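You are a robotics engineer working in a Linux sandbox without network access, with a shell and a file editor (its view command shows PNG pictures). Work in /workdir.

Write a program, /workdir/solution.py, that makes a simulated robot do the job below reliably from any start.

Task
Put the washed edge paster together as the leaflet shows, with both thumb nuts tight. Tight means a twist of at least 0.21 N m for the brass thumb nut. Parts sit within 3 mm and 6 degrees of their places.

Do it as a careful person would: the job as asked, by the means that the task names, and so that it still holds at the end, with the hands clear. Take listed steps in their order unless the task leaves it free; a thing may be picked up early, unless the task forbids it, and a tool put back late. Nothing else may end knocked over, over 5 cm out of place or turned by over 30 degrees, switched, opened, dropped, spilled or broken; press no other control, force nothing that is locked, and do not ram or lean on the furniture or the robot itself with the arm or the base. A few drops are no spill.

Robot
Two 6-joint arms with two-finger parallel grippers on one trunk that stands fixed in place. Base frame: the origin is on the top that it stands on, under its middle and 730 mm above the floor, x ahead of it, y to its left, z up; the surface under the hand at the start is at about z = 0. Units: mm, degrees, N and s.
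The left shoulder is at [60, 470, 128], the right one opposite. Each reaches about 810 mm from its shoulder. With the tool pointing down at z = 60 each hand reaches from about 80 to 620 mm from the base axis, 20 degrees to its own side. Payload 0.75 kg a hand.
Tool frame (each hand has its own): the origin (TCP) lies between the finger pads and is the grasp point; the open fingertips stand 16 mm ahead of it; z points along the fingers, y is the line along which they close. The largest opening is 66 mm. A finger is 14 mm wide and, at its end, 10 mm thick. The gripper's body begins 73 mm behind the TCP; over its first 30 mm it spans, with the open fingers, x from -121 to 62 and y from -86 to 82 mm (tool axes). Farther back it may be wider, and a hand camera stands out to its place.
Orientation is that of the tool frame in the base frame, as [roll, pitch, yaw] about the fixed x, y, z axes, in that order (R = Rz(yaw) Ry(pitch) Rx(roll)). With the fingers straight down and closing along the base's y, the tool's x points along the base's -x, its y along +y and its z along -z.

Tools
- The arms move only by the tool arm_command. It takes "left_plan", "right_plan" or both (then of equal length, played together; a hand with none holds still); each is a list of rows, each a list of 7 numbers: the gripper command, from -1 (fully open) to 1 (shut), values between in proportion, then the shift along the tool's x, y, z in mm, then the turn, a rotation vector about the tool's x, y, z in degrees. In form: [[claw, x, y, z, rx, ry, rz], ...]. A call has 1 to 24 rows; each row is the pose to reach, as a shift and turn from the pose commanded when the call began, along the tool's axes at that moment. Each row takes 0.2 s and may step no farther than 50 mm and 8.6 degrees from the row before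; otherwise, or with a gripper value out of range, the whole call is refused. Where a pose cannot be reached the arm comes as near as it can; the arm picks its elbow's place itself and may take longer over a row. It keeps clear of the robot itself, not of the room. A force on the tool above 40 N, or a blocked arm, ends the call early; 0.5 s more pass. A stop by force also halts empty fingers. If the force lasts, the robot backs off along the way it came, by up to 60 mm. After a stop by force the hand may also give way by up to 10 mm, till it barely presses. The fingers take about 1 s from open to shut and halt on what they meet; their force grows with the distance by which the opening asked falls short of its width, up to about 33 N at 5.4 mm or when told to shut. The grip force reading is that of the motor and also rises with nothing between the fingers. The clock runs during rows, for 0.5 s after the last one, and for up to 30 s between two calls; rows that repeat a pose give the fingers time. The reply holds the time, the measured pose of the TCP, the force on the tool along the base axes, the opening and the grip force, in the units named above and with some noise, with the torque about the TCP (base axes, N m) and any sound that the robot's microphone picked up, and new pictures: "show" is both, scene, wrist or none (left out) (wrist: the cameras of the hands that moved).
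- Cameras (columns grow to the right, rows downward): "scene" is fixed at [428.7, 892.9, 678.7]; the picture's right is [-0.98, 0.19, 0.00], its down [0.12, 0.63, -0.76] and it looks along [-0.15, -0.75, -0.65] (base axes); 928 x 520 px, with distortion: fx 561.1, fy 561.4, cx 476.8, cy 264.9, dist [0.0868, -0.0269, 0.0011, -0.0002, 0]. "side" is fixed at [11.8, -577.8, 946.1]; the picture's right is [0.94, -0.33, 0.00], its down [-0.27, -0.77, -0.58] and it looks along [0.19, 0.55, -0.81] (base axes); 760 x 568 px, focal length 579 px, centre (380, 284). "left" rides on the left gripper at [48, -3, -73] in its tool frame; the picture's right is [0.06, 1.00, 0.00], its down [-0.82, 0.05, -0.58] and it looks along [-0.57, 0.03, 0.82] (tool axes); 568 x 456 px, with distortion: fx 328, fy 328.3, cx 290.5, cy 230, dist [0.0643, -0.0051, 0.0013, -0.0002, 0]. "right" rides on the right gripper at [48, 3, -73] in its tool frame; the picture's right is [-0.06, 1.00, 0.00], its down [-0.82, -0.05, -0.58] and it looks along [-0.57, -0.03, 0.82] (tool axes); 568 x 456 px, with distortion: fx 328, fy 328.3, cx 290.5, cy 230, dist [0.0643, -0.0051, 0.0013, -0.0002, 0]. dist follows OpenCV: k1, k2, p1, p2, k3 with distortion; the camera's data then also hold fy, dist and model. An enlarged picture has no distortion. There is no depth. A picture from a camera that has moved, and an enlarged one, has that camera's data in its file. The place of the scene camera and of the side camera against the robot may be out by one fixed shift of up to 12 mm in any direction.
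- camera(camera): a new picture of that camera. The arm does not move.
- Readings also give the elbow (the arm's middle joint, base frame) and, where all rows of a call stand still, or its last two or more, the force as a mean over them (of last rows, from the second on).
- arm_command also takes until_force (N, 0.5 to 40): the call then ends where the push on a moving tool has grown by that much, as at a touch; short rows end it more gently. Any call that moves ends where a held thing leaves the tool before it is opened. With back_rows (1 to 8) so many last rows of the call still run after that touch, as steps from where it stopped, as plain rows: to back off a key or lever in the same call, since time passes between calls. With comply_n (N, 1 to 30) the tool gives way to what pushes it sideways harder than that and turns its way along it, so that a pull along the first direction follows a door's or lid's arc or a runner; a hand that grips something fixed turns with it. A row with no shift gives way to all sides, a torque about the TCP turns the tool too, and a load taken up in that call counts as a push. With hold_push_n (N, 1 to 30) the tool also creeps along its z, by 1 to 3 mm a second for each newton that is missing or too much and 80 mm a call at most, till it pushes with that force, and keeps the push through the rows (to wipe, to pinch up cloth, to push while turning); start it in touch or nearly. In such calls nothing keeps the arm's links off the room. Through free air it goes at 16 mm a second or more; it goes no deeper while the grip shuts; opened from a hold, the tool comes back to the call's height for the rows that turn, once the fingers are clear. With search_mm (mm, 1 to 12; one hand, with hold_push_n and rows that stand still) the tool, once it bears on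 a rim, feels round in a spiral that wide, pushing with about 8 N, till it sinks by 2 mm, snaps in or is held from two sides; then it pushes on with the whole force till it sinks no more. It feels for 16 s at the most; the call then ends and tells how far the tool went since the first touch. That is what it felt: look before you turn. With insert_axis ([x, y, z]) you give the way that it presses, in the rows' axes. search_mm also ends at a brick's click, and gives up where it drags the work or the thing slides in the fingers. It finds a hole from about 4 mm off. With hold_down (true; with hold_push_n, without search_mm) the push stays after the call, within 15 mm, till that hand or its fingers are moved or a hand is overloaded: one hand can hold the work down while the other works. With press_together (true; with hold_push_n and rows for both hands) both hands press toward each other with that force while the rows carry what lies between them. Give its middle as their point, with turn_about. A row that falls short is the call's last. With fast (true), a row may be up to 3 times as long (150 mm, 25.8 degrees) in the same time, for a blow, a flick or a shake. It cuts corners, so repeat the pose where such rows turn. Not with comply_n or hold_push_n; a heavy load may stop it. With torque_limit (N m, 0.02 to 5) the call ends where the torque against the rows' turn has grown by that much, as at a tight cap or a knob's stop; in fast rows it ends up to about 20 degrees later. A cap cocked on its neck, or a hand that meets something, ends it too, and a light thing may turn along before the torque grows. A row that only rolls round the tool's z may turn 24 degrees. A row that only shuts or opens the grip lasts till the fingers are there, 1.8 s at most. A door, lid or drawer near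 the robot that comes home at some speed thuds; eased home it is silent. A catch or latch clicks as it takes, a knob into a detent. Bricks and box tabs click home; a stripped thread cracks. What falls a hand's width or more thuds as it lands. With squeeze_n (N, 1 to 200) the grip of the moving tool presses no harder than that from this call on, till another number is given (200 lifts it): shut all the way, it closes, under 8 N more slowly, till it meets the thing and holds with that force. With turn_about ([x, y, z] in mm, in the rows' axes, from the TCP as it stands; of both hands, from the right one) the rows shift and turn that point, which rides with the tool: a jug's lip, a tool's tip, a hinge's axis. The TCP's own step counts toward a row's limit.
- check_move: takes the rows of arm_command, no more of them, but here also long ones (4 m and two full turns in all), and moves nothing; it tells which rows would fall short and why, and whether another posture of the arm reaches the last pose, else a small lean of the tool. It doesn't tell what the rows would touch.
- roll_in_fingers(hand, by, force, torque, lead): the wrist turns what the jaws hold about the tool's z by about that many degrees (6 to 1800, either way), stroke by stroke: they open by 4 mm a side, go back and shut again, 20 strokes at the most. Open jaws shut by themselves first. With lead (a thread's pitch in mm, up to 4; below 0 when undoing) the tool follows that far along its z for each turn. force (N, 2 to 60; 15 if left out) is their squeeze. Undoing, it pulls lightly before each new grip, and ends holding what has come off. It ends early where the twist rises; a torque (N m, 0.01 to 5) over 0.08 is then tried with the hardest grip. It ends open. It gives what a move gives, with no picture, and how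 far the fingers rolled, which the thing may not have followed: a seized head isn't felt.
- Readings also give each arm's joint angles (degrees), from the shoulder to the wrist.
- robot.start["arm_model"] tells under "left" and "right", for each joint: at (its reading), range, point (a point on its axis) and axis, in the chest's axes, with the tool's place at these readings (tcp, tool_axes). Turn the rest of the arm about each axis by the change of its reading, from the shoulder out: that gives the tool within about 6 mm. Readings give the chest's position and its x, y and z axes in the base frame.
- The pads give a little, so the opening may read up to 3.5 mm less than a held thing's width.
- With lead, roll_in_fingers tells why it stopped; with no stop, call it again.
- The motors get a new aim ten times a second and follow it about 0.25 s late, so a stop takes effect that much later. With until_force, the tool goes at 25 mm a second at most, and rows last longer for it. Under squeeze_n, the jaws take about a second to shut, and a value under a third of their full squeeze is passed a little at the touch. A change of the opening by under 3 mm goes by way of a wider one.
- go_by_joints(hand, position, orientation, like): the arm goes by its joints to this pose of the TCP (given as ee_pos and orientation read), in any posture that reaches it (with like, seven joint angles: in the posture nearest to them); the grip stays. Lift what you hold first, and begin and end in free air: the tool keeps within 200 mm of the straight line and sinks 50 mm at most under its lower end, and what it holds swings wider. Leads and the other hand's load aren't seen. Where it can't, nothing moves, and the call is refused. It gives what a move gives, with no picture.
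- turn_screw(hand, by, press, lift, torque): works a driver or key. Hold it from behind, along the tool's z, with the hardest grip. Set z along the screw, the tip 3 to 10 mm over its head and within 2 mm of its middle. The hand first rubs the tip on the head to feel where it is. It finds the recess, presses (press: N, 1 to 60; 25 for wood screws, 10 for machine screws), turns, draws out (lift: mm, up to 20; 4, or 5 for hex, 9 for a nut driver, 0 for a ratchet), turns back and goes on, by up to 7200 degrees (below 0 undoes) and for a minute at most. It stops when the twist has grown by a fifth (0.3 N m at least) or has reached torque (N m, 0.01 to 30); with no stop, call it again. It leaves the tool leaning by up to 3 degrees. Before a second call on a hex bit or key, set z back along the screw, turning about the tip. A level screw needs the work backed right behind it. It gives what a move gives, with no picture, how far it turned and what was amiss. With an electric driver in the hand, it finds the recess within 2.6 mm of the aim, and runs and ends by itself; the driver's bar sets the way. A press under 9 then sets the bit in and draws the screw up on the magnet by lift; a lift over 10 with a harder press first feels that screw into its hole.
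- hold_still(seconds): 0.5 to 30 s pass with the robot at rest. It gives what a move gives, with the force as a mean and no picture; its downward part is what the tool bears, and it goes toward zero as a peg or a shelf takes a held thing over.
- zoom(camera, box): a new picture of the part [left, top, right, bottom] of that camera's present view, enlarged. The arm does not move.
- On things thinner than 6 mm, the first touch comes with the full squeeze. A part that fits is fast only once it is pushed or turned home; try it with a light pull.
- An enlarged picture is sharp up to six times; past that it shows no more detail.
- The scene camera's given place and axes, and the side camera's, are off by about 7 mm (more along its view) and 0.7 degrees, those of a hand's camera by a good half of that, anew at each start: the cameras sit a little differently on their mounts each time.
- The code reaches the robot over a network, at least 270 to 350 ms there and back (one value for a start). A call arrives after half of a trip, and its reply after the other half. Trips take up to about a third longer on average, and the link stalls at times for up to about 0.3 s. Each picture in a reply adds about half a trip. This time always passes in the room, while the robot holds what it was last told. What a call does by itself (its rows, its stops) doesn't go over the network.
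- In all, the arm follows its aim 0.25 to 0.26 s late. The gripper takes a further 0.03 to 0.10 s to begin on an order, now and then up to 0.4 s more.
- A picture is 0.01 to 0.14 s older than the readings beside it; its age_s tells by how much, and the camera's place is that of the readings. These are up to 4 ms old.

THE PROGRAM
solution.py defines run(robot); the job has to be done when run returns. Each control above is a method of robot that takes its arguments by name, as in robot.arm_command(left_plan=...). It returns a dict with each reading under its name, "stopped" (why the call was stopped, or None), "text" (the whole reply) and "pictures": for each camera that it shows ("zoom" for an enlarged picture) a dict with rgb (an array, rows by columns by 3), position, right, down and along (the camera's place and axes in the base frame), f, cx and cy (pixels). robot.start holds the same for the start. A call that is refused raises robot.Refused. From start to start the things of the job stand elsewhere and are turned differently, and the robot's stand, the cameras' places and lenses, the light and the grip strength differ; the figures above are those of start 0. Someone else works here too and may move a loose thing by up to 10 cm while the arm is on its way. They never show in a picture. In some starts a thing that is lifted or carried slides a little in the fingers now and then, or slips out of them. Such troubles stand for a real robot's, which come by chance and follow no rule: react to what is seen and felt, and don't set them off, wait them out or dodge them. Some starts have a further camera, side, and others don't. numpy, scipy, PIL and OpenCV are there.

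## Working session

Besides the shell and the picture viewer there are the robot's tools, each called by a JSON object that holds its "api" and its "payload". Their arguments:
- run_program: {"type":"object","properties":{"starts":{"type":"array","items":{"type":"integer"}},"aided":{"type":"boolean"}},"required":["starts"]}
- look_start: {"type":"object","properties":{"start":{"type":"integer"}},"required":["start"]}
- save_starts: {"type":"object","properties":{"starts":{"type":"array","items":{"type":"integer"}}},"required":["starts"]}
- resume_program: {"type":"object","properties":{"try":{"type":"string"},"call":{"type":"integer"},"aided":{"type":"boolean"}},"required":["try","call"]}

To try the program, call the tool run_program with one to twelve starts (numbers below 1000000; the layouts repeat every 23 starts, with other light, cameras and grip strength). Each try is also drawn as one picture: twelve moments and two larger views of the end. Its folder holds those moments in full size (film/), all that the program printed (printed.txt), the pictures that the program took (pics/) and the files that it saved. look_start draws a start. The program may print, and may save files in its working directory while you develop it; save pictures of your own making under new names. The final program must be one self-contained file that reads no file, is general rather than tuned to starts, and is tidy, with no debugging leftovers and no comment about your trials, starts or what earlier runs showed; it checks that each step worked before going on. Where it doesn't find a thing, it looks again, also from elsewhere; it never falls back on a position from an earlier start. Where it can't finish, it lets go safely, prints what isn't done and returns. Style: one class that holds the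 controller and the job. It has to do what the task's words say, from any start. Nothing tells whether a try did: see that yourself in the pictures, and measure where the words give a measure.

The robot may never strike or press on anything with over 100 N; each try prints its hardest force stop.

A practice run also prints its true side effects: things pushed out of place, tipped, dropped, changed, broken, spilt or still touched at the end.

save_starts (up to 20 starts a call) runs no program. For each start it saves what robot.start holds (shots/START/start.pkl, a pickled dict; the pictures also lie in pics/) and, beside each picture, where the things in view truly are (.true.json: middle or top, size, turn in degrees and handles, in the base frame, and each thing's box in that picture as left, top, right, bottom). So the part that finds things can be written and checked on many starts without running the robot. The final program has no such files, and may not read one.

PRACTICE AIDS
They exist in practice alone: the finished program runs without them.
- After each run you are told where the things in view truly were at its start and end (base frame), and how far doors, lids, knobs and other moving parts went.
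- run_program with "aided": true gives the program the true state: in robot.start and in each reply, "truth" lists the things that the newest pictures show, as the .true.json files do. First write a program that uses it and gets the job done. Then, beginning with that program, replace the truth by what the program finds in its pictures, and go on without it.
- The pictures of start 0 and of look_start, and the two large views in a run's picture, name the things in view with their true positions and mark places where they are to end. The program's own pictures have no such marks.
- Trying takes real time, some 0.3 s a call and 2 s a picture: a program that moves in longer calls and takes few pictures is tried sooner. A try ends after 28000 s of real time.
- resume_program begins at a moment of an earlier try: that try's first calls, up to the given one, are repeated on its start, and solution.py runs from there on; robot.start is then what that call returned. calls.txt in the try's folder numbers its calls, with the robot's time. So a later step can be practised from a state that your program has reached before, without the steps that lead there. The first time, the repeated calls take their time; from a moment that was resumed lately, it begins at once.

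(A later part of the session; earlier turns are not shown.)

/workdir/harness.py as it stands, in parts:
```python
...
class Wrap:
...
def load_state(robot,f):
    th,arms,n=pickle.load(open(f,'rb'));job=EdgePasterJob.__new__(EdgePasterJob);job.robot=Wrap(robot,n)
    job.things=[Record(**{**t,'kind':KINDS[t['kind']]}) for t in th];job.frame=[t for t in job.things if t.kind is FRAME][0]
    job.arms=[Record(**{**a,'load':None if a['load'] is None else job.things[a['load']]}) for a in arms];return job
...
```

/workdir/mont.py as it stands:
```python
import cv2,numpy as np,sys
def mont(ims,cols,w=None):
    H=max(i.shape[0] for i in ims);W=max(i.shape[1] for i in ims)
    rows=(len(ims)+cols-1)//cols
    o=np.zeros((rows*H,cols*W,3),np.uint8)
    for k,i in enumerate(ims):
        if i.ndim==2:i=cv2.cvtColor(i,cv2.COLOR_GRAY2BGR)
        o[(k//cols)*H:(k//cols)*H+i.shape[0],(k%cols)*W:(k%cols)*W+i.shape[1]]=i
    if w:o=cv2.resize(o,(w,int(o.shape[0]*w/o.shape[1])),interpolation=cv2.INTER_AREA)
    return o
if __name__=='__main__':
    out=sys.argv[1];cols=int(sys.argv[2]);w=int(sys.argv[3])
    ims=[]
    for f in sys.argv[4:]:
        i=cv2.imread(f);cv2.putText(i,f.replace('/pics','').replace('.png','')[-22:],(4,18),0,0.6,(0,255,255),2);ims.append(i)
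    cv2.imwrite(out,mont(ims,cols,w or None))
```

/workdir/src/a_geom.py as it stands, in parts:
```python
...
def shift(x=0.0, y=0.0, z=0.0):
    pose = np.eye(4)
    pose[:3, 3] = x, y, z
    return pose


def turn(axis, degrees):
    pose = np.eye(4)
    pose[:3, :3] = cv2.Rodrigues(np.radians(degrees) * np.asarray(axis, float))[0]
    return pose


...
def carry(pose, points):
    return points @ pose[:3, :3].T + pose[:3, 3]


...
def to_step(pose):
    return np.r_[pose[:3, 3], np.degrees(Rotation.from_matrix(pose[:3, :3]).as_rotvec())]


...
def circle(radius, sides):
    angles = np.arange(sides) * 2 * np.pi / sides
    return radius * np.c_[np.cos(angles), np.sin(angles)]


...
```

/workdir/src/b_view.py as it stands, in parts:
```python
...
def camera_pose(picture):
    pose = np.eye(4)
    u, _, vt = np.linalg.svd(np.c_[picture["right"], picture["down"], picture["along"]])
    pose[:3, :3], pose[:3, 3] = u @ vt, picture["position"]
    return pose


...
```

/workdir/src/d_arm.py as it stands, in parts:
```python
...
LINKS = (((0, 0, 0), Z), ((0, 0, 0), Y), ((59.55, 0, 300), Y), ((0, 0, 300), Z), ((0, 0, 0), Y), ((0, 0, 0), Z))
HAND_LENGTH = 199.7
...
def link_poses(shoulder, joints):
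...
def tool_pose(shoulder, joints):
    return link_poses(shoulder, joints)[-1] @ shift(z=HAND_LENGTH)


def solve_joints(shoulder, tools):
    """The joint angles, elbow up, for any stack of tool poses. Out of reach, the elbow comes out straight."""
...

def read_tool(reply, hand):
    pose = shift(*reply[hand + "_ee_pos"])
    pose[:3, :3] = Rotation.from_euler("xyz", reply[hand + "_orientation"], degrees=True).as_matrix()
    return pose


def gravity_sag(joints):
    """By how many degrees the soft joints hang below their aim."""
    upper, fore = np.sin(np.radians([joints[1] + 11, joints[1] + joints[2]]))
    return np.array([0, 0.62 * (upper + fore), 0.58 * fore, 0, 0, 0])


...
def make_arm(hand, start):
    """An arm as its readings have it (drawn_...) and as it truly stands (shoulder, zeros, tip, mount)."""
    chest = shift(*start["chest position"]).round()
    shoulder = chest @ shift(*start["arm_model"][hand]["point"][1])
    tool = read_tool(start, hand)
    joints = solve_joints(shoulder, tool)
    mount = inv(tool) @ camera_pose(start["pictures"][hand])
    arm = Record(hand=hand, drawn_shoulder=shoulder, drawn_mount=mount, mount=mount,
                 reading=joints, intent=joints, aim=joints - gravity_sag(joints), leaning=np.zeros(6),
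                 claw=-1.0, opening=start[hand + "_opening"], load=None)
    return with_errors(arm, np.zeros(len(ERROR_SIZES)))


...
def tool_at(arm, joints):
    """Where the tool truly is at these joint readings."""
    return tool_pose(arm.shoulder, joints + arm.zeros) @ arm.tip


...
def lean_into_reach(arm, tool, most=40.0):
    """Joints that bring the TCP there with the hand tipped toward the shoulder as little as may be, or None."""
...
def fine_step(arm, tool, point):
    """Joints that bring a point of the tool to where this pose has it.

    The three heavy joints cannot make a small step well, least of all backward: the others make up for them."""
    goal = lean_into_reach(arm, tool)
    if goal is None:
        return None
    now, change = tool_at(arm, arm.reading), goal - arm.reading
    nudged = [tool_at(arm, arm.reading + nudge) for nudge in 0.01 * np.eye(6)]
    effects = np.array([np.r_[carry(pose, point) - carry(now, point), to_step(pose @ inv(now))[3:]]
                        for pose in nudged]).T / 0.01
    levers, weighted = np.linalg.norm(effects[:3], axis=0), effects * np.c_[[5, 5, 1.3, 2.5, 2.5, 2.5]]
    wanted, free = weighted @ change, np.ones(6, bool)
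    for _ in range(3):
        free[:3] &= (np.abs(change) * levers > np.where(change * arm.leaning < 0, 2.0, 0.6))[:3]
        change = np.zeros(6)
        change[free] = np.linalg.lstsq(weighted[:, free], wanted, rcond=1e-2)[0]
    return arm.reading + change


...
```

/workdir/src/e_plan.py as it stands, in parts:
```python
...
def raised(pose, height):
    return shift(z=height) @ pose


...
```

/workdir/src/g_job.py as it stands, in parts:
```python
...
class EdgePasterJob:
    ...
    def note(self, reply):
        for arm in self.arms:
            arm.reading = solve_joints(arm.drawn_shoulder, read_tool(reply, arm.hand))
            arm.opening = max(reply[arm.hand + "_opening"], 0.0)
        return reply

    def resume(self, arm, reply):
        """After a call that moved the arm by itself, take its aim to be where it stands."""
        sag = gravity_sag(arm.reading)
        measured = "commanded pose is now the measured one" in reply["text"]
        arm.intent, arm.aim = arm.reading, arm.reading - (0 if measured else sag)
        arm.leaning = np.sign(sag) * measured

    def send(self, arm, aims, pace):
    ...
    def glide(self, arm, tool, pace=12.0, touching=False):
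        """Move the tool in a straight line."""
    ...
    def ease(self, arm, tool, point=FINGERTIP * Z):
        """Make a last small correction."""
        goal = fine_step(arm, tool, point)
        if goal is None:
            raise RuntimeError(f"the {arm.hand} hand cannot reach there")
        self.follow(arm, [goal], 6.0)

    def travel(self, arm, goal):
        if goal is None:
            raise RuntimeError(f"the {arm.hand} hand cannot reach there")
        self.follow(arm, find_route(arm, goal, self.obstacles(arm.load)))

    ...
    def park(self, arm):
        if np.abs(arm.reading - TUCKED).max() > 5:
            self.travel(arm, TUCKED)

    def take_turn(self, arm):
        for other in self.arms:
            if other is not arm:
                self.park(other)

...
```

```bash
cd /workdir; cat > t16.py <<'E'
exec(open('/workdir/dev.py').read())
im=np.full((900,1500,3),255,np.uint8)
for ri,run in enumerate(['012_start1','012_start7','014_start1']):
  L=pickle.load(open(f'runs/{run}/jlog.pkl','rb'))
  for j in range(5):
    x0,y0=300*j,300*ri;cv2.rectangle(im,(x0,y0),(x0+299,y0+299),(0,0,0));cv2.line(im,(x0,y0+100),(x0+299,y0+100),(200,200,200))
    for v in(-2,-1,1):cv2.line(im,(x0,y0+100-70*v),(x0+299,y0+100-70*v),(230,230,230))
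    for h,r0,a0,l0,it,r1,a1,l1,ld in L:
        d=r1[j]-r0[j]
        if abs(d)<0.25:continue
        s=gravity_sag(r1);x=s[1]/1.2 if j!=2 else s[2]/0.6*0.5+s[1]/2.4
        if j in(0,3,4):x=min(abs(d)/8,0.99)
        c=((0,0,255) if h=='left' else (0,160,255)) if l1[j]>0 else ((255,0,0) if h=='left' else (200,200,0))
        cv2.circle(im,(int(x0+x*300),int(y0+100-70*(a1-r1)[j])),4 if abs(d)>3 else 2,c,1 if ld=='steel roller' else -1)
cv2.imwrite('v/a.png',im)
L=pickle.load(open('runs/014_start1/jlog.pkl','rb'))
k0=[k for k,l in enumerate(L) if l[-1]=='keeper plate'][0]
for k in range(k0-3,k0+14):
    h,r0,a0,l0,it,r1,a1,l1,ld=L[k]
    print(k,h[0],'want',np.round(it-r0,2)[1:3],'daim',np.round(a1-a0,2)[1:3],'dq',np.round(r1-r0,2)[1:3],'aim-q',np.round(a1-r1,2)[1:3], 'sag',gravity_sag(r1)[1:3].round(2),l1[1:3],r1[1:3].round())
E
python3 t16.py | sed 's/  */ /g'
```

```text
78 r want [-0.6 3.64] daim [-2.04 3.64] dq [0.02 2.93] aim-q [-2.41 0.24] sag [1.2 0.58] [-1. 1.] [59. 34.]
79 r want [-0.52 1.29] daim [-0.52 1.29] dq [-0.41 1.86] aim-q [-2.52 -0.34] sag [1.2 0.58] [-1. 1.] [58. 36.]
80 r want [-0.07 -0.35] daim [-0.07 -1.11] dq [-0.65 0.14] aim-q [-1.95 -1.58] sag [1.2 0.58] [-1. -1.] [58. 36.]
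81 r want [ 0.28 -3.9 ] daim [ 1.71 -3.9 ] dq [ 0. -2.93] aim-q [-0.24 -2.42] sag [1.2 0.58] [ 1. -1.] [58. 33.]
82 r want [-8.32 -8.31] daim [-9.69 -8.28] dq [ -8.84 -10.53] aim-q [-1.08 -0.18] sag [1.12 0.55] [-1. -1.] [49. 22.]
83 r want [0.85 4.35] daim [2.2 5.06] dq [1.01 6.34] aim-q [ 0.11 -1.46] sag [1.15 0.57] [1. 1.] [50. 29.]
84 r want [-7.19 11.87] daim [-8.52 11.86] dq [-5.99 10.55] aim-q [-2.42 -0.15] sag [1.12 0.58] [-1. 1.] [44. 39.]
85 r want [-1.31 1.99] daim [-1.3 1.99] dq [-0.84 1.19] aim-q [-2.88 0.66] sag [1.12 0.58] [-1. 1.] [43. 40.]
86 r want [-0.51 1.08] daim [-0.5 1.08] dq [-0.58 1.17] aim-q [-2.81 0.57] sag [1.11 0.58] [-1. 1.] [42. 42.]
87 r want [0. 0.] daim [-0. 0.] dq [-0.47 0.97] aim-q [-2.34 -0.4 ] sag [1.11 0.58] [-1. 1.] [42. 42.]
88 r want [0.28 1.05] daim [1.62 1.05] dq [-0.13 1.2 ] aim-q [-0.59 -0.55] sag [1.11 0.58] [1. 1.] [42. 44.]
89 r want [ 1.37 -6.14] daim [ 0.96 -6.74] dq [ 0.78 -5.87] aim-q [-0.4 -1.42] sag [1.11 0.57] [ 1. -1.] [42. 38.]
90 r want [0.23 1.54] daim [0.23 2.29] dq [0.08 2.12] aim-q [-0.26 -1.25] sag [1.11 0.57] [1. 1.] [43. 40.]
91 r want [ 0.81 -1.02] daim [ 0.81 -1.77] dq [ 1.13 -1.82] aim-q [-0.58 -1.2 ] sag [1.12 0.57] [ 1. -1.] [44. 38.]
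92 r want [-0.44 1.51] daim [-1.79 2.26] dq [0.06 1.08] aim-q [-2.43 -0.02] sag [1.12 0.58] [-1. 1.] [44. 39.]
93 r want [-0.55 0.72] daim [-0.55 0.72] dq [-0.35 0.62] aim-q [-2.63 0.07] sag [1.12 0.58] [-1. 1.] [43. 40.]
94 r want [-0.52 2.3 ] daim [-0.52 2.3 ] dq [-1.02 2.19] aim-q [-2.13 0.18] sag [1.11 0.58] [-1. 1.] [42. 42.]
```

View /workdir/v/a.png

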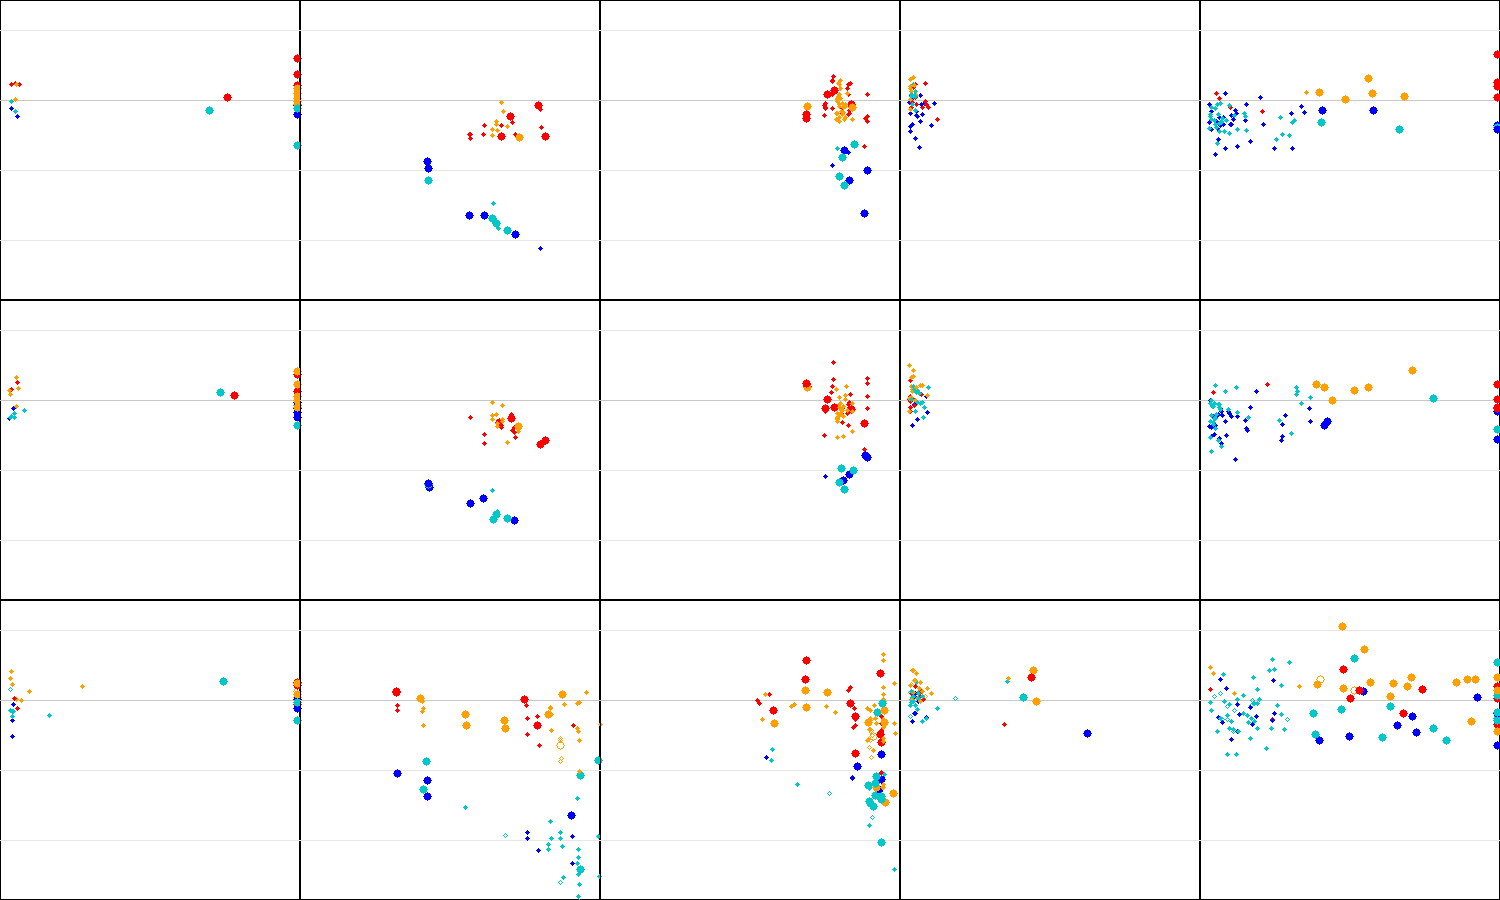

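```bash
cd /workdir; cat > solution.py <<'E'
exec(open('/workdir/harness.py').read())
def run(robot):
    job=load_state(robot,'/workdir/runs/010_start1/state113.pkl');arm=job.arms[0]
    job.glide(arm,raised(tool_at(arm,arm.reading),-10))
    for k in range(6):
        r=job.note(robot.hold_still(seconds=0.5));print(r['left_ee_pos'],r['left_orientation'],r['left_joint angles'],r['left_elbow'],arm.reading)
        if k%2:
            p=robot.camera(camera='left')['pictures']['left'];print('   cam',p['position'],p['along'],solve_joints(arm.drawn_shoulder,camera_pose(p)@inv(arm.drawn_mount)))
    print(r['text'],r.keys())
E
```

```text
(no output)
```

{"api": "resume_program", "payload": {"try": "010_start1", "call": 113}}

```text
start 1: the program ran to its end; ended at 242 s after 10 calls; force stops 0; side effects: none; picture: runs/015_start1/film.png
truly, at the start (base frame, mm): edge paster frame middle [258.0, 18.0, 59.0], turned -174.0 degrees; white paste trough middle [294.0, 238.0, 13.0], turned 25.0 degrees; brass bearing middle [377.0, 366.0, 12.0], turned 37.0 degrees; blue bearing middle [167.0, 364.0, 17.0], turned -93.0 degrees; keeper plate middle [425.0, -7.0, 6.0], turned 124.0 degrees; brass bearing middle [477.0, 65.0, 12.0], turned -82.0 degrees; blue bearing middle [404.0, 167.0, 17.0], turned 2.0 degrees; keeper plate middle [200.0, -279.0, 6.0], turned -2.0 degrees; steel paste roller middle [394.0, -250.0, 34.0], turned -84.0 degrees; grey rubber roller middle [188.0, -175.0, 15.0], turned 178.0 degrees; red paste wiper middle [196.0, 202.0, 38.0], turned -109.0 degrees; yellow feed table middle [426.0, 255.0, 39.0], turned 19.0 degrees; brass thumb nut middle [305.0, -253.0, 9.0], turned -25.0 degrees; brass thumb nut middle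 [218.0, -108.0, 9.0], turned -156.0 degrees; roller cradle middle [428.0, -236.0, 18.0], turned -84.0 degrees; leaflet middle [624.0, 6.0, 133.0], turned -90.0 degrees
truly, at the end (base frame, mm): edge paster frame middle [258.0, 18.0, 59.0], turned -174.0 degrees; white paste trough middle [259.0, 9.0, 27.0], turned 6.0 degrees; brass bearing middle [181.0, 1.0, 46.0], turned 6.0 degrees; blue bearing middle [167.0, 364.0, 17.0], turned -93.0 degrees; keeper plate middle [425.0, -7.0, 6.0], turned 124.0 degrees; brass bearing middle [337.0, 18.0, 46.0], turned 6.0 degrees; blue bearing middle [404.0, 167.0, 17.0], turned 2.0 degrees; keeper plate middle [200.0, -279.0, 6.0], turned -2.0 degrees; steel paste roller middle [394.0, -250.0, 34.0], turned -84.0 degrees; grey rubber roller middle [188.0, -175.0, 15.0], turned 178.0 degrees; red paste wiper middle [196.0, 202.0, 38.0], turned -109.0 degrees; yellow feed table middle [426.0, 255.0, 39.0], turned 19.0 degrees; brass thumb nut middle [305.0, -253.0, 9.0], turned -25.0 degrees; brass thumb nut middle [218.0, -108.0, 9.0], turned -156.0 degrees; brown bag bundle middle [190.0, -700.0, 71.0], turned -90.0 degrees; roller cradle middle [428.0, -236.0, 18.0], turned -84.0 degrees
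[184.1, 0.5, 153.2] [179.2, -0.6, 95.7] [75.6, 26.7, 0.0, 66.5, -0.9, 87.3, -8.8] [106.7, 288.3, 369.8] [-75.56  26.63  66.54   0.88  87.3    8.7 ]
[184.0, 0.6, 152.9] [179.2, -0.6, 95.7] [75.6, 26.7, 0.0, 66.6, -0.9, 87.3, -8.8] [106.7, 288.3, 369.8] [-75.57  26.61  66.63   0.88  87.23   8.69]
   cam [174.8  46.3 226.2] [ 0.1  -0.56 -0.82] [-75.59  26.9   66.22   0.78  87.41   8.74]
[184.0, 0.7, 152.5] [179.2, -0.7, 95.7] [75.6, 26.7, 0.0, 66.6, -0.9, 87.3, -8.8] [106.7, 288.3, 369.8] [-75.57  26.67  66.61   0.9   87.29   8.69]
[184.1, 0.5, 151.9] [179.2, -0.7, 95.7] [75.6, 26.7, 0.0, 66.6, -0.9, 87.3, -8.8] [106.7, 288.3, 369.8] [-75.56  26.73  66.63   0.9   87.21   8.69]
   cam [174.8  46.4 225.4] [ 0.1  -0.56 -0.82] [-75.6   26.92  66.35   0.82  87.32   8.73]
[184.1, 0.6, 151.6] [179.2, -0.7, 95.7] [75.6, 26.7, 0.0, 66.7, -0.9, 87.3, -8.8] [106.7, 288.3, 369.8] [-75.56  26.71  66.72   0.9   87.14   8.7 ]
[184.1, 0.7, 151.4] [179.2, -0.8, 95.7] [75.6, 26.7, 0.0, 66.7, -0.9, 87.3, -8.8] [106.7, 288.3, 369.8] [-75.56  26.77  66.66   0.91  87.24   8.69]
   cam [174.8  46.4 224.9] [ 0.1  -0.56 -0.83] [-75.6   26.96  66.4    0.83  87.29   8.73]
t: 241.8
left_ee_pos: [184.1, 0.7, 151.4]
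left_orientation: [179.2, -0.8, 95.7]
left_wrist_force: [0.3, 0.3, 1.5]
left_mean force: [0.23, -0.68, 1.78]
left_wrist_torque: [0.07, 0.08, 0.0]
left_opening: 66.0
left_grasp_force: 0.1
left_joint angles: [75.6, 26.7, 0.0, 66.7, -0.9, 87.3, -8.8]
left_elbow: [106.7, 288.3, 369.8]
right_ee_pos: [346.7, -471.8, 283.5]
right_orientation: [-178.9, 9.5, 179.2]
right_wrist_force: [0.3, -0.8, 1.0]
right_mean force: [-0.11, -0.18, 0.15]
right_wrist_torque: [0.04, -0.05, 0.01]
right_opening: 65.9
right_grasp_force: 0.0
right_joint angles: [0.6, -19.1, 0.0, 99.6, -1.4, 90.0, 1.3]
right_elbow: [16.9, -469.6, 428.1]
chest position: [-0.1, -0.0, 128.1]
chest axes: [[1.0, 0.0, 0.0], [0.0, 1.0, 0.0], [0.0, 0.0, 1.0]] dict_keys(['stopped', 'text', 't', 'left_ee_pos', 'left_orientation', 'left_wrist_force', 'left_mean force', 'left_wrist_torque', 'left_opening', 'left_grasp_force', 'left_joint angles', 'left_elbow', 'right_ee_pos', 'right_orientation', 'right_wrist_force', 'right_mean force', 'right_wrist_torque', 'right_opening', 'right_grasp_force', 'right_joint angles', 'right_elbow', 'chest position', 'chest axes', 'pictures'])
```

```bash
cd /workdir; head -9 runs/015_start1/printed.txt
```

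```text
[184.1, 0.5, 153.2] [179.2, -0.6, 95.7] [75.6, 26.7, 0.0, 66.5, -0.9, 87.3, -8.8] [106.7, 288.3, 369.8] [-75.56  26.63  66.54   0.88  87.3    8.7 ]
[184.0, 0.6, 152.9] [179.2, -0.6, 95.7] [75.6, 26.7, 0.0, 66.6, -0.9, 87.3, -8.8] [106.7, 288.3, 369.8] [-75.57  26.61  66.63   0.88  87.23   8.69]
   cam [174.8  46.3 226.2] [ 0.1  -0.56 -0.82] [-75.59  26.9   66.22   0.78  87.41   8.74]
[184.0, 0.7, 152.5] [179.2, -0.7, 95.7] [75.6, 26.7, 0.0, 66.6, -0.9, 87.3, -8.8] [106.7, 288.3, 369.8] [-75.57  26.67  66.61   0.9   87.29   8.69]
[184.1, 0.5, 151.9] [179.2, -0.7, 95.7] [75.6, 26.7, 0.0, 66.6, -0.9, 87.3, -8.8] [106.7, 288.3, 369.8] [-75.56  26.73  66.63   0.9   87.21   8.69]
   cam [174.8  46.4 225.4] [ 0.1  -0.56 -0.82] [-75.6   26.92  66.35   0.82  87.32   8.73]
[184.1, 0.6, 151.6] [179.2, -0.7, 95.7] [75.6, 26.7, 0.0, 66.7, -0.9, 87.3, -8.8] [106.7, 288.3, 369.8] [-75.56  26.71  66.72   0.9   87.14   8.7 ]
[184.1, 0.7, 151.4] [179.2, -0.8, 95.7] [75.6, 26.7, 0.0, 66.7, -0.9, 87.3, -8.8] [106.7, 288.3, 369.8] [-75.56  26.77  66.66   0.91  87.24   8.69]
   cam [174.8  46.4 224.9] [ 0.1  -0.56 -0.83] [-75.6   26.96  66.4    0.83  87.29   8.73]
```

```bash
cd /workdir; python3 - <<'E'
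p='src/d_arm.py';s=open(p).read()
a=s.index("def read_tool(");b=s.index("def gravity_sag(")
s=s[:a]+'''def tool_effects(shoulder, joints, point):
    """How a point of the tool shifts (mm) and the tool turns for a degree of each joint (6 x 6, base axes)."""
    poses = link_poses(shoulder, joints)
    axes = np.array([pose[:3, :3] @ axis for pose, (_, axis) in zip(poses, LINKS)])
    arms = carry(poses[-1], point + HAND_LENGTH * Z) - np.array([pose[:3, 3] for pose in poses])
    return np.c_[np.radians(np.cross(axes, arms)), axes].T


def read_joints(reply, hand, shoulder):
    """The joint readings, which come in tenths of a degree, sharpened by the reading of the tool's place."""
    mirror = -1 if hand == "left" else 1
    joints = np.delete(reply[hand + "_joint angles"], 2) * (mirror, 1, 1, mirror, 1, mirror)
    effects = tool_effects(shoulder, joints, np.zeros(3))[:3]
    miss = reply[hand + "_ee_pos"] - tool_pose(shoulder, joints)[:3, 3]
    return joints + effects.T @ np.linalg.solve(effects @ effects.T + 8 * np.eye(3), miss)


'''+s[b:]
s=s.replace('''    tool = read_tool(start, hand)
    joints = solve_joints(shoulder, tool)
    mount = inv(tool) @ camera_pose(start["pictures"][hand])''','''    joints = read_joints(start, hand, shoulder)
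    mount = inv(tool_pose(shoulder, joints)) @ camera_pose(start["pictures"][hand])''')
s=s.replace("leaning=np.zeros(6),\n","leaning=np.zeros(6), adrift=True,\n")
a=s.index("    now, change = tool_at(arm, arm.reading), goal");b=s.index("    levers, weighted")
s=s[:a]+'''    change, effects = goal - arm.reading, tool_effects(arm.shoulder, arm.reading + arm.zeros, point)
'''+s[b:]
open(p,'w').write(s)
p='src/g_job.py';s=open(p).read()
s=s.replace("arm.reading = solve_joints(arm.drawn_shoulder, read_tool(reply, arm.hand))","arm.reading = read_joints(reply, arm.hand, arm.drawn_shoulder)")
s=s.replace('''        arm.leaning = np.sign(sag) * measured
''','''        arm.leaning, arm.adrift = np.sign(sag) * measured, True

    def anchor(self, arm):
        """Rows tell only changes of the aim. In free air, tell the arm the aim itself."""
        aim = arm.reading - gravity_sag(arm.reading)
        tool = tool_pose(arm.drawn_shoulder, aim)
        angles = Rotation.from_matrix(tool[:3, :3]).as_euler("xyz", degrees=True)
        try:
            self.note(self.robot.go_by_joints(hand=arm.hand, position=tool[:3, 3].tolist(), orientation=angles.tolist()))
        except self.robot.Refused as refusal:
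            print(refusal)
            return
        arm.aim, arm.leaning, arm.adrift = aim, np.zeros(6), False
''')
open(p,'w').write(s)
E
cat > solution.py <<'E'
exec(open('/workdir/harness.py').read())
def run(robot):
    job=EdgePasterJob(Wrap(robot));rng=np.random.default_rng(0)
    job.things=[]
    for arm in job.arms:
        a=arm.reading;job.anchor(arm);print(a,arm.reading,job.robot.last['t'],job.robot.last['text'].split('\n')[-1][:200]);job.park(arm)
    for arm in job.arms:
        job.take_turn(arm);sg=1 if arm.hand=='left' else -1
        for k in range(7):
            a=np.radians(rng.uniform(35,70));r=[250,330,400,470,520,550,565][k]
            T=shift(60+r*np.cos(a),sg*(470-r*np.sin(a)),150)@turn(Z,rng.uniform(-90,90)-sg*np.degrees(a))@DOWN
            if T[0,3]>430: T[0,3]=430
            job.travel(arm,lean_into_reach(arm,raised(T,25)));out=[]
            def rep(h):
                n=tool_at(arm,arm.reading);G=tool_at(arm,lean_into_reach(arm,raised(T,h)));m=carry(n,16*Z)-carry(G,16*Z)
                out.append(f'{np.hypot(*m[:2]):.1f}/{m[2]:.1f}')
            job.glide(arm,raised(T,10));rep(10)
            T=shift(*rng.normal(size=2)*1.0,0)@T
            job.glide(arm,raised(T,6));rep(6)
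            for h in (3.5,2.5,2):
                job.ease(arm,raised(T,h));rep(h)
            for h in (-6,16,10):
                job.glide(arm,raised(T,h),4.);rep(h)
            print(arm.hand,round(r),*out)
E
```

```text
(no output)
```

{"api": "run_program", "payload": {"starts": [1]}}

```text
start 1: the program ran to its end; ended at 232 s after 132 calls; force stops 0; side effects: none; picture: runs/016_start1/film.png
truly, at the start (base frame, mm): edge paster frame middle [258.0, 18.0, 59.0], turned -174.0 degrees; white paste trough middle [294.0, 238.0, 13.0], turned 25.0 degrees; brass bearing middle [377.0, 366.0, 12.0], turned 37.0 degrees; blue bearing middle [167.0, 364.0, 17.0], turned -93.0 degrees; keeper plate middle [425.0, -7.0, 6.0], turned 124.0 degrees; brass bearing middle [477.0, 65.0, 12.0], turned -82.0 degrees; blue bearing middle [404.0, 167.0, 17.0], turned 2.0 degrees; keeper plate middle [200.0, -279.0, 6.0], turned -2.0 degrees; steel paste roller middle [394.0, -250.0, 34.0], turned -84.0 degrees; grey rubber roller middle [188.0, -175.0, 15.0], turned 178.0 degrees; red paste wiper middle [196.0, 202.0, 38.0], turned -109.0 degrees; yellow feed table middle [426.0, 255.0, 39.0], turned 19.0 degrees; brass thumb nut middle [305.0, -253.0, 9.0], turned -25.0 degrees; brass thumb nut middle [218.0, -108.0, 9.0], turned -156.0 degrees; roller cradle middle [428.0, -236.0, 18.0], turned -84.0 degrees; leaflet middle [624.0, 6.0, 133.0], turned -90.0 degrees
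truly, at the end (base frame, mm): edge paster frame middle [258.0, 18.0, 59.0], turned -174.0 degrees; white paste trough middle [294.0, 238.0, 13.0], turned 25.0 degrees; brass bearing middle [377.0, 366.0, 12.0], turned 37.0 degrees; blue bearing middle [167.0, 364.0, 17.0], turned -93.0 degrees; keeper plate middle [425.0, -7.0, 6.0], turned 124.0 degrees; brass bearing middle [477.0, 65.0, 12.0], turned -82.0 degrees; blue bearing middle [404.0, 167.0, 17.0], turned 2.0 degrees; keeper plate middle [200.0, -279.0, 6.0], turned -2.0 degrees; steel paste roller middle [394.0, -250.0, 34.0], turned -84.0 degrees; grey rubber roller middle [188.0, -175.0, 15.0], turned 178.0 degrees; red paste wiper middle [196.0, 202.0, 38.0], turned -109.0 degrees; yellow feed table middle [426.0, 255.0, 39.0], turned 19.0 degrees; brass thumb nut middle [305.0, -253.0, 9.0], turned -25.0 degrees; brass thumb nut middle [218.0, -108.0, 9.0], turned -156.0 degrees; letter a block middle [323.0, 586.0, 14.0], turned -90.0 degrees; letter e block middle [255.0, 586.0, 14.0], turned -96.0 degrees
[-50.1    6.39  74.19   0.   100.3  -49.9 ] [-50.08   6.39  74.17  -0.09 100.48 -49.9 ] 0.9 chest axes: [[1.0, 0.0, 0.0], [0.0, 1.0, 0.0], [0.0, 0.0, 1.0]]
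[ 61.07  22.52  50.89  -0.01 107.57  60.9 ] [ 61.1   22.52  50.89   0.   107.77  60.9 ] 5.5 chest axes: [[1.0, 0.0, 0.0], [0.0, 1.0, 0.0], [0.0, 0.0, 1.0]]
left 250 0.9/1.4 1.4/0.1 0.9/-0.4 0.6/-0.5 0.3/-0.4 0.7/1.1 1.1/-1.5 1.1/0.3
left 330 0.9/1.6 1.0/-0.0 0.7/-0.8 0.7/-0.1 1.1/0.1 0.8/-0.6 0.7/-1.2 0.8/1.4
left 400 0.6/0.3 1.6/-1.0 0.3/-0.5 0.3/0.2 0.2/0.5 1.7/-0.5 1.6/-2.8 1.5/2.4
left 470 1.4/1.6 0.4/-0.2 0.8/0.1 0.5/-2.5 0.4/0.4 0.4/0.2 0.3/-2.6 0.3/2.0
left 520 0.5/-3.8 0.6/-0.1 0.3/0.7 1.9/3.2 1.5/0.8 1.6/-3.9 0.4/-0.3 0.5/-0.9
left 550 0.9/0.2 1.2/3.2 0.8/-0.4 1.1/-0.1 0.8/-1.7 1.7/3.6 1.2/-0.2 0.1/-3.0
left 565 1.5/1.0 0.8/1.5 1.6/-1.8 0.2/-6.9 0.9/3.8 0.7/-1.5 1.5/-1.8 0.5/0.9
right 250 1.7/0.4 0.6/-1.0 0.4/-0.6 0.4/0.5 0.7/-0.1 1.1/0.7 0.2/-2.2 1.0/1.3
right 330 0.1/2.3 1.2/0.3 0.2/-1.6 1.1/-1.7 1.1/-1.8 1.9/2.4 0.1/-3.4 1.1/1.6
right 400 1.3/1.4 0.4/-0.1 0.7/0.4 0.7/-0.5 1.5/-1.5 1.0/1.5 1.2/-2.8 0.8/1.9
right 470 1.4/0.8 0.5/-0.2 1.0/-0.6 0.6/-0.3 0.9/-1.4 0.2/1.7 1.1/-3.8 1.1/1.7
right 520 0.9/-2.8 1.3/1.7 1.6/1.5 0.8/-3.7 0.5/-0.4 1.2/2.4 0.7/-0.5 1.1/-0.5
right 550 0.8/5.5 1.5/-0.9 0.8/-1.0 0.5/-1.5 0.5/-1.5 1.3/2.9 0.9/-2.0 0.6/0.1
right 565 2.0/-4.9 3.2/-5.3 2.7/5.4 2.4/4.6 1.3/-1.0 1.0/2.4 1.3/-6.9 2.6/2.2
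```

```bash
cd /workdir; cat > t16.py <<'E'
exec(open('/workdir/dev.py').read())
L=pickle.load(open('runs/016_start1/jlog.pkl','rb'))
for k in list(range(11,20))+list(range(38,47))+list(range(56,65))+list(range(120,129)):
    h,r0,a0,l0,it,r1,a1,l1,ld=L[k];f=lambda v:' '.join(f'{x:5.2f}' for x in v[[0,1,2,4]])
    print(k,h[0],'daim',f(a1-a0),'| dq',f(r1-r0),'| aim-q',f(a1-r1),'|',r1[1:3].round())
E
python3 t16.py
```

```text
11 l daim -6.26 14.33 -17.96  3.05 | dq -6.09 14.43 -17.35  2.71 | aim-q -0.23 -0.33 -0.67 -0.04 | [ -5. 105.]
12 l daim -0.16  0.67  3.14 -3.16 | dq -0.07  0.47  2.29 -2.75 | aim-q -0.32 -0.13  0.18 -0.46 | [ -4. 108.]
13 l daim  0.35  0.34  0.73 -0.86 | dq -0.01  0.26  0.82 -1.16 | aim-q  0.04 -0.05  0.09 -0.16 | [ -4. 109.]
14 l daim  0.20  0.20  0.27 -0.18 | dq  0.01  0.31  0.30 -0.20 | aim-q  0.23 -0.16  0.05 -0.14 | [ -4. 109.]
15 l daim  0.19  0.00 -0.00 -0.03 | dq  0.00  0.00  0.06 -0.03 | aim-q  0.41 -0.16 -0.01 -0.14 | [ -4. 109.]
16 l daim  0.18  0.00  0.00 -0.08 | dq  0.56 -0.03  0.10 -0.18 | aim-q  0.03 -0.13 -0.11 -0.04 | [ -4. 109.]
17 l daim -0.54  0.42  1.13 -1.58 | dq -0.30  0.41  1.25 -1.77 | aim-q -0.21 -0.13 -0.23  0.15 | [ -3. 110.]
18 l daim -0.08 -1.92 -4.01  4.71 | dq -0.26 -0.71 -3.42  4.69 | aim-q -0.02 -1.34 -0.83  0.16 | [ -4. 107.]
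19 l daim  0.34 -0.08  1.78 -1.77 | dq  0.30 -0.16  0.83 -1.40 | aim-q  0.02 -1.26  0.11 -0.20 | [ -4. 108.]
38 l daim -0.00 13.91 -24.51 11.41 | dq -0.01 12.91 -24.31 11.48 | aim-q  0.01 -0.65 -0.42 -0.19 | [35. 47.]
39 l daim  0.01 -1.81  4.93 -3.90 | dq -0.01 -0.37  4.64 -3.87 | aim-q  0.03 -2.10 -0.13 -0.21 | [35. 52.]
40 l daim  0.26 -0.44  0.80 -0.68 | dq  0.13 -0.09  0.20 -0.20 | aim-q  0.16 -2.45  0.46 -0.69 | [35. 52.]
41 l daim  0.00 -0.38  1.13 -0.98 | dq  0.02 -0.83  1.77 -1.62 | aim-q  0.14 -2.00 -0.17 -0.05 | [34. 54.]
42 l daim  0.00  1.72 -1.18  0.76 | dq  0.07  0.01 -0.31  0.38 | aim-q  0.07 -0.30 -1.05  0.32 | [34. 53.]
43 l daim  0.00  0.40 -0.00 -0.38 | dq  0.01  0.72 -0.69  0.20 | aim-q  0.06 -0.61 -0.36 -0.26 | [35. 53.]
44 l daim -0.29 -1.64  3.05 -1.81 | dq -0.13 -0.01  2.44 -1.56 | aim-q -0.10 -2.24  0.25 -0.51 | [35. 55.]
45 l daim  0.00  1.24 -5.62  4.49 | dq  0.00 -0.21 -4.54  3.87 | aim-q -0.10 -0.80 -0.83  0.11 | [35. 51.]
46 l daim -0.00  0.02  1.81 -1.26 | dq -0.01 -0.02  1.30 -1.19 | aim-q -0.09 -0.75 -0.33  0.04 | [35. 52.]
56 l daim -15.33 21.93 -41.04 15.27 | dq -15.34 21.47 -42.09 15.86 | aim-q -0.06 -1.39  0.94 -0.69 | [49. 22.]
57 l daim  0.01  0.79  1.84 -0.66 | dq -0.05 -0.02  3.22 -1.25 | aim-q -0.00 -0.58 -0.45 -0.10 | [49. 26.]
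58 l daim -0.05  1.32 -1.57  0.68 | dq  0.03  0.37 -0.02 -0.20 | aim-q -0.09  0.37 -2.00  0.78 | [49. 26.]
59 l daim -0.09  0.41 -0.00 -0.44 | dq -0.02  0.70 -0.20 -0.39 | aim-q -0.15  0.08 -1.80  0.73 | [50. 26.]
60 l daim -0.06 -0.00 -0.00  0.74 | dq -0.03  0.59  0.05  0.44 | aim-q -0.18 -0.50 -1.86  1.03 | [50. 26.]
61 l daim  0.00  0.00 -1.25  0.78 | dq  0.01  0.34 -2.66  1.92 | aim-q -0.20 -0.83 -0.44 -0.11 | [51. 23.]
62 l daim -0.05  0.41  2.25 -1.46 | dq -0.15  0.00  2.61 -1.68 | aim-q -0.10 -0.42 -0.81  0.11 | [51. 26.]
63 l daim  0.26 -3.10 -1.23  0.34 | dq  0.11 -0.83 -2.62  0.90 | aim-q  0.05 -2.69  0.58 -0.44 | [50. 23.]
64 l daim -0.01 -0.33  1.45 -0.49 | dq  0.02 -0.84  2.27 -0.91 | aim-q  0.02 -2.18 -0.24 -0.02 | [49. 25.]
120 r daim 23.32 18.55 -36.89 13.65 | dq 23.17 18.49 -36.41 13.61 | aim-q  0.18 -0.13 -1.39  0.52 | [48. 24.]
121 r daim  0.16  1.62  1.05 -0.03 | dq  0.07  1.79  0.97  0.06 | aim-q  0.26 -0.30 -1.31  0.43 | [50. 25.]
122 r daim  0.22  0.21 -1.31 -0.03 | dq  0.37  1.12 -1.29 -0.30 | aim-q  0.12 -1.21 -1.33  0.70 | [51. 24.]
123 r daim -0.00 -2.00  1.38  0.35 | dq  0.03 -1.56  1.39  0.53 | aim-q  0.09 -1.65 -1.33  0.52 | [49. 25.]
124 r daim  0.00  2.37 -1.40 -0.54 | dq -0.03  0.61 -0.79 -0.79 | aim-q  0.12  0.11 -1.94  0.78 | [50. 24.]
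125 r daim -0.00  0.56 -0.11  1.06 | dq  0.08  0.34  0.52  0.50 | aim-q  0.04  0.33 -2.57  1.34 | [50. 25.]
126 r daim -0.39  1.05 -0.67  0.35 | dq -0.07  1.64 -2.27  1.55 | aim-q -0.28 -0.25 -0.97  0.14 | [52. 23.]
127 r daim -0.15 -4.36  2.72 -2.07 | dq -0.27 -1.83  1.06 -1.37 | aim-q -0.16 -2.79  0.69 -0.56 | [50. 24.]
128 r daim  0.28 -0.32  0.45  0.35 | dq  0.01 -1.35  1.98 -0.49 | aim-q  0.11 -1.77 -0.85  0.28 | [49. 26.]
```

```bash
cd /workdir; cat > solution.py <<'E'
exec(open('/workdir/harness.py').read())
def run(robot):
    job=EdgePasterJob(Wrap(robot));job.things=[]
    for arm in job.arms: job.anchor(arm);job.park(arm)
    arm=job.arms[0]
    def go(dq,kick):
        a=arm.aim+dq;b=inv(tool_pose(arm.drawn_shoulder,arm.aim))@tool_pose(arm.drawn_shoulder,a)
        rows=[[arm.claw]+to_step(b@turn(Z,k)).tolist() for k in kick]
        job.note(job.robot.arm_command(left_plan=rows,show='none'));arm.aim=a
    for r in (260,555):
        T=shift(60+r*0.5,470-r*0.866,170)@turn(Z,-60)@DOWN
        job.travel(arm,lean_into_reach(arm,T));print(r,arm.reading)
        for kick in ((0,),(1.5,0)):
            for dq in ([0.08,0,0,0,0,0],[0,-0.15,0.3,0,-0.15,0],[0,0,0,0,0,0.15]):
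                dq=np.array(dq);j=np.argmax(dq);out=[];go(6*dq,kick)
                for k in range(10): go(dq,kick);out.append((arm.aim-arm.reading)[j])
                print(kick,j,np.round(out,2));go(-16*dq,kick)
E
```

```text
(no output)
```

{"api": "run_program", "payload": {"starts": [1], "aided": true}}

```text
start 1: the program ran to its end; ended at 183 s after 150 calls; force stops 0; side effects: none; picture: runs/017_start1/film.png
truly, at the start (base frame, mm): edge paster frame middle [258.0, 18.0, 59.0], turned -174.0 degrees; white paste trough middle [294.0, 238.0, 13.0], turned 25.0 degrees; brass bearing middle [377.0, 366.0, 12.0], turned 37.0 degrees; blue bearing middle [167.0, 364.0, 17.0], turned -93.0 degrees; keeper plate middle [425.0, -7.0, 6.0], turned 124.0 degrees; brass bearing middle [477.0, 65.0, 12.0], turned -82.0 degrees; blue bearing middle [404.0, 167.0, 17.0], turned 2.0 degrees; keeper plate middle [200.0, -279.0, 6.0], turned -2.0 degrees; steel paste roller middle [394.0, -250.0, 34.0], turned -84.0 degrees; grey rubber roller middle [188.0, -175.0, 15.0], turned 178.0 degrees; red paste wiper middle [196.0, 202.0, 38.0], turned -109.0 degrees; yellow feed table middle [426.0, 255.0, 39.0], turned 19.0 degrees; brass thumb nut middle [305.0, -253.0, 9.0], turned -25.0 degrees; brass thumb nut middle [218.0, -108.0, 9.0], turned -156.0 degrees; roller cradle middle [428.0, -236.0, 18.0], turned -84.0 degrees; leaflet middle [624.0, 6.0, 133.0], turned -90.0 degrees
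truly, at the end (base frame, mm): edge paster frame middle [258.0, 18.0, 59.0], turned -174.0 degrees; white paste trough middle [294.0, 238.0, 13.0], turned 25.0 degrees; brass bearing middle [377.0, 366.0, 12.0], turned 37.0 degrees; blue bearing middle [167.0, 364.0, 17.0], turned -93.0 degrees; keeper plate middle [425.0, -7.0, 6.0], turned 124.0 degrees; brass bearing middle [477.0, 65.0, 12.0], turned -82.0 degrees; blue bearing middle [404.0, 167.0, 17.0], turned 2.0 degrees; keeper plate middle [200.0, -279.0, 6.0], turned -2.0 degrees; steel paste roller middle [394.0, -250.0, 34.0], turned -84.0 degrees; grey rubber roller middle [188.0, -175.0, 15.0], turned 178.0 degrees; red paste wiper middle [196.0, 202.0, 38.0], turned -109.0 degrees; yellow feed table middle [426.0, 255.0, 39.0], turned 19.0 degrees; brass thumb nut middle [305.0, -253.0, 9.0], turned -25.0 degrees; brass thumb nut middle [218.0, -108.0, 9.0], turned -156.0 degrees; roller cradle middle [428.0, -236.0, 18.0], turned -84.0 degrees; leaflet middle [624.0, 6.0, 133.0], turned -90.0 degrees
260 [-59.9  -17.37 118.9   -0.1   78.18   0.3 ]
(0,) 0 [ 0.03  0.07  0.14  0.22  0.22  0.21  0.29  0.06  0.14 -0.08]
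(0,) 2 [ 0.06  0.18 -0.09 -0.05  0.14  0.06  0.07  0.07  0.04 -0.09]
(0,) 5 [ 0.19  0.34  0.09  0.24  0.09 -0.06  0.09  0.24 -0.01  0.14]
(1.5, 0) 0 [ 0.01 -0.09 -0.11 -0.16 -0.18 -0.15 -0.22 -0.14 -0.22 -0.28]
(1.5, 0) 2 [ 0.03  0.11 -0.2  -0.09 -0.14 -0.07 -0.09 -0.28 -0.23 -0.1 ]
(1.5, 0) 5 [-0.81 -0.46 -0.81 -0.76 -0.61 -0.76 -0.61 -0.76 -0.61 -0.76]
555 [-60.21  46.93  26.31   0.1  104.79  -1.  ]
(0,) 0 [-0.02  0.06 -0.06 -0.02  0.06  0.08  0.04  0.01 -0.05 -0.08]
(0,) 2 [-1.16 -0.85 -1.45 -1.14 -0.86 -0.55 -1.38 -1.07 -0.86 -1.77]
(0,) 5 [0.31 0.16 0.31 0.16 0.31 0.06 0.21 0.06 0.21 0.06]
(1.5, 0) 0 [-0.06 -0.11 -0.03 -0.07  0.02 -0.08 -0.13 -0.19 -0.13 -0.15]
(1.5, 0) 2 [-0.58 -0.35 -0.86 -1.31 -1.37 -1.08 -1.06 -1.39 -1.37 -1.06]
(1.5, 0) 5 [-0.39 -0.14 -0.19 -0.54 -0.49 -0.44 -0.39 -0.34 -0.49 -0.44]
```

```bash
cd /workdir; python3 mont.py v/a.jpg 2 1600 runs/014_start1/fit034.jpg runs/014_start1/fit038.jpg runs/014_start1/fit044.jpg runs/014_start1/fit047.jpg
```

```text
(no output)
```

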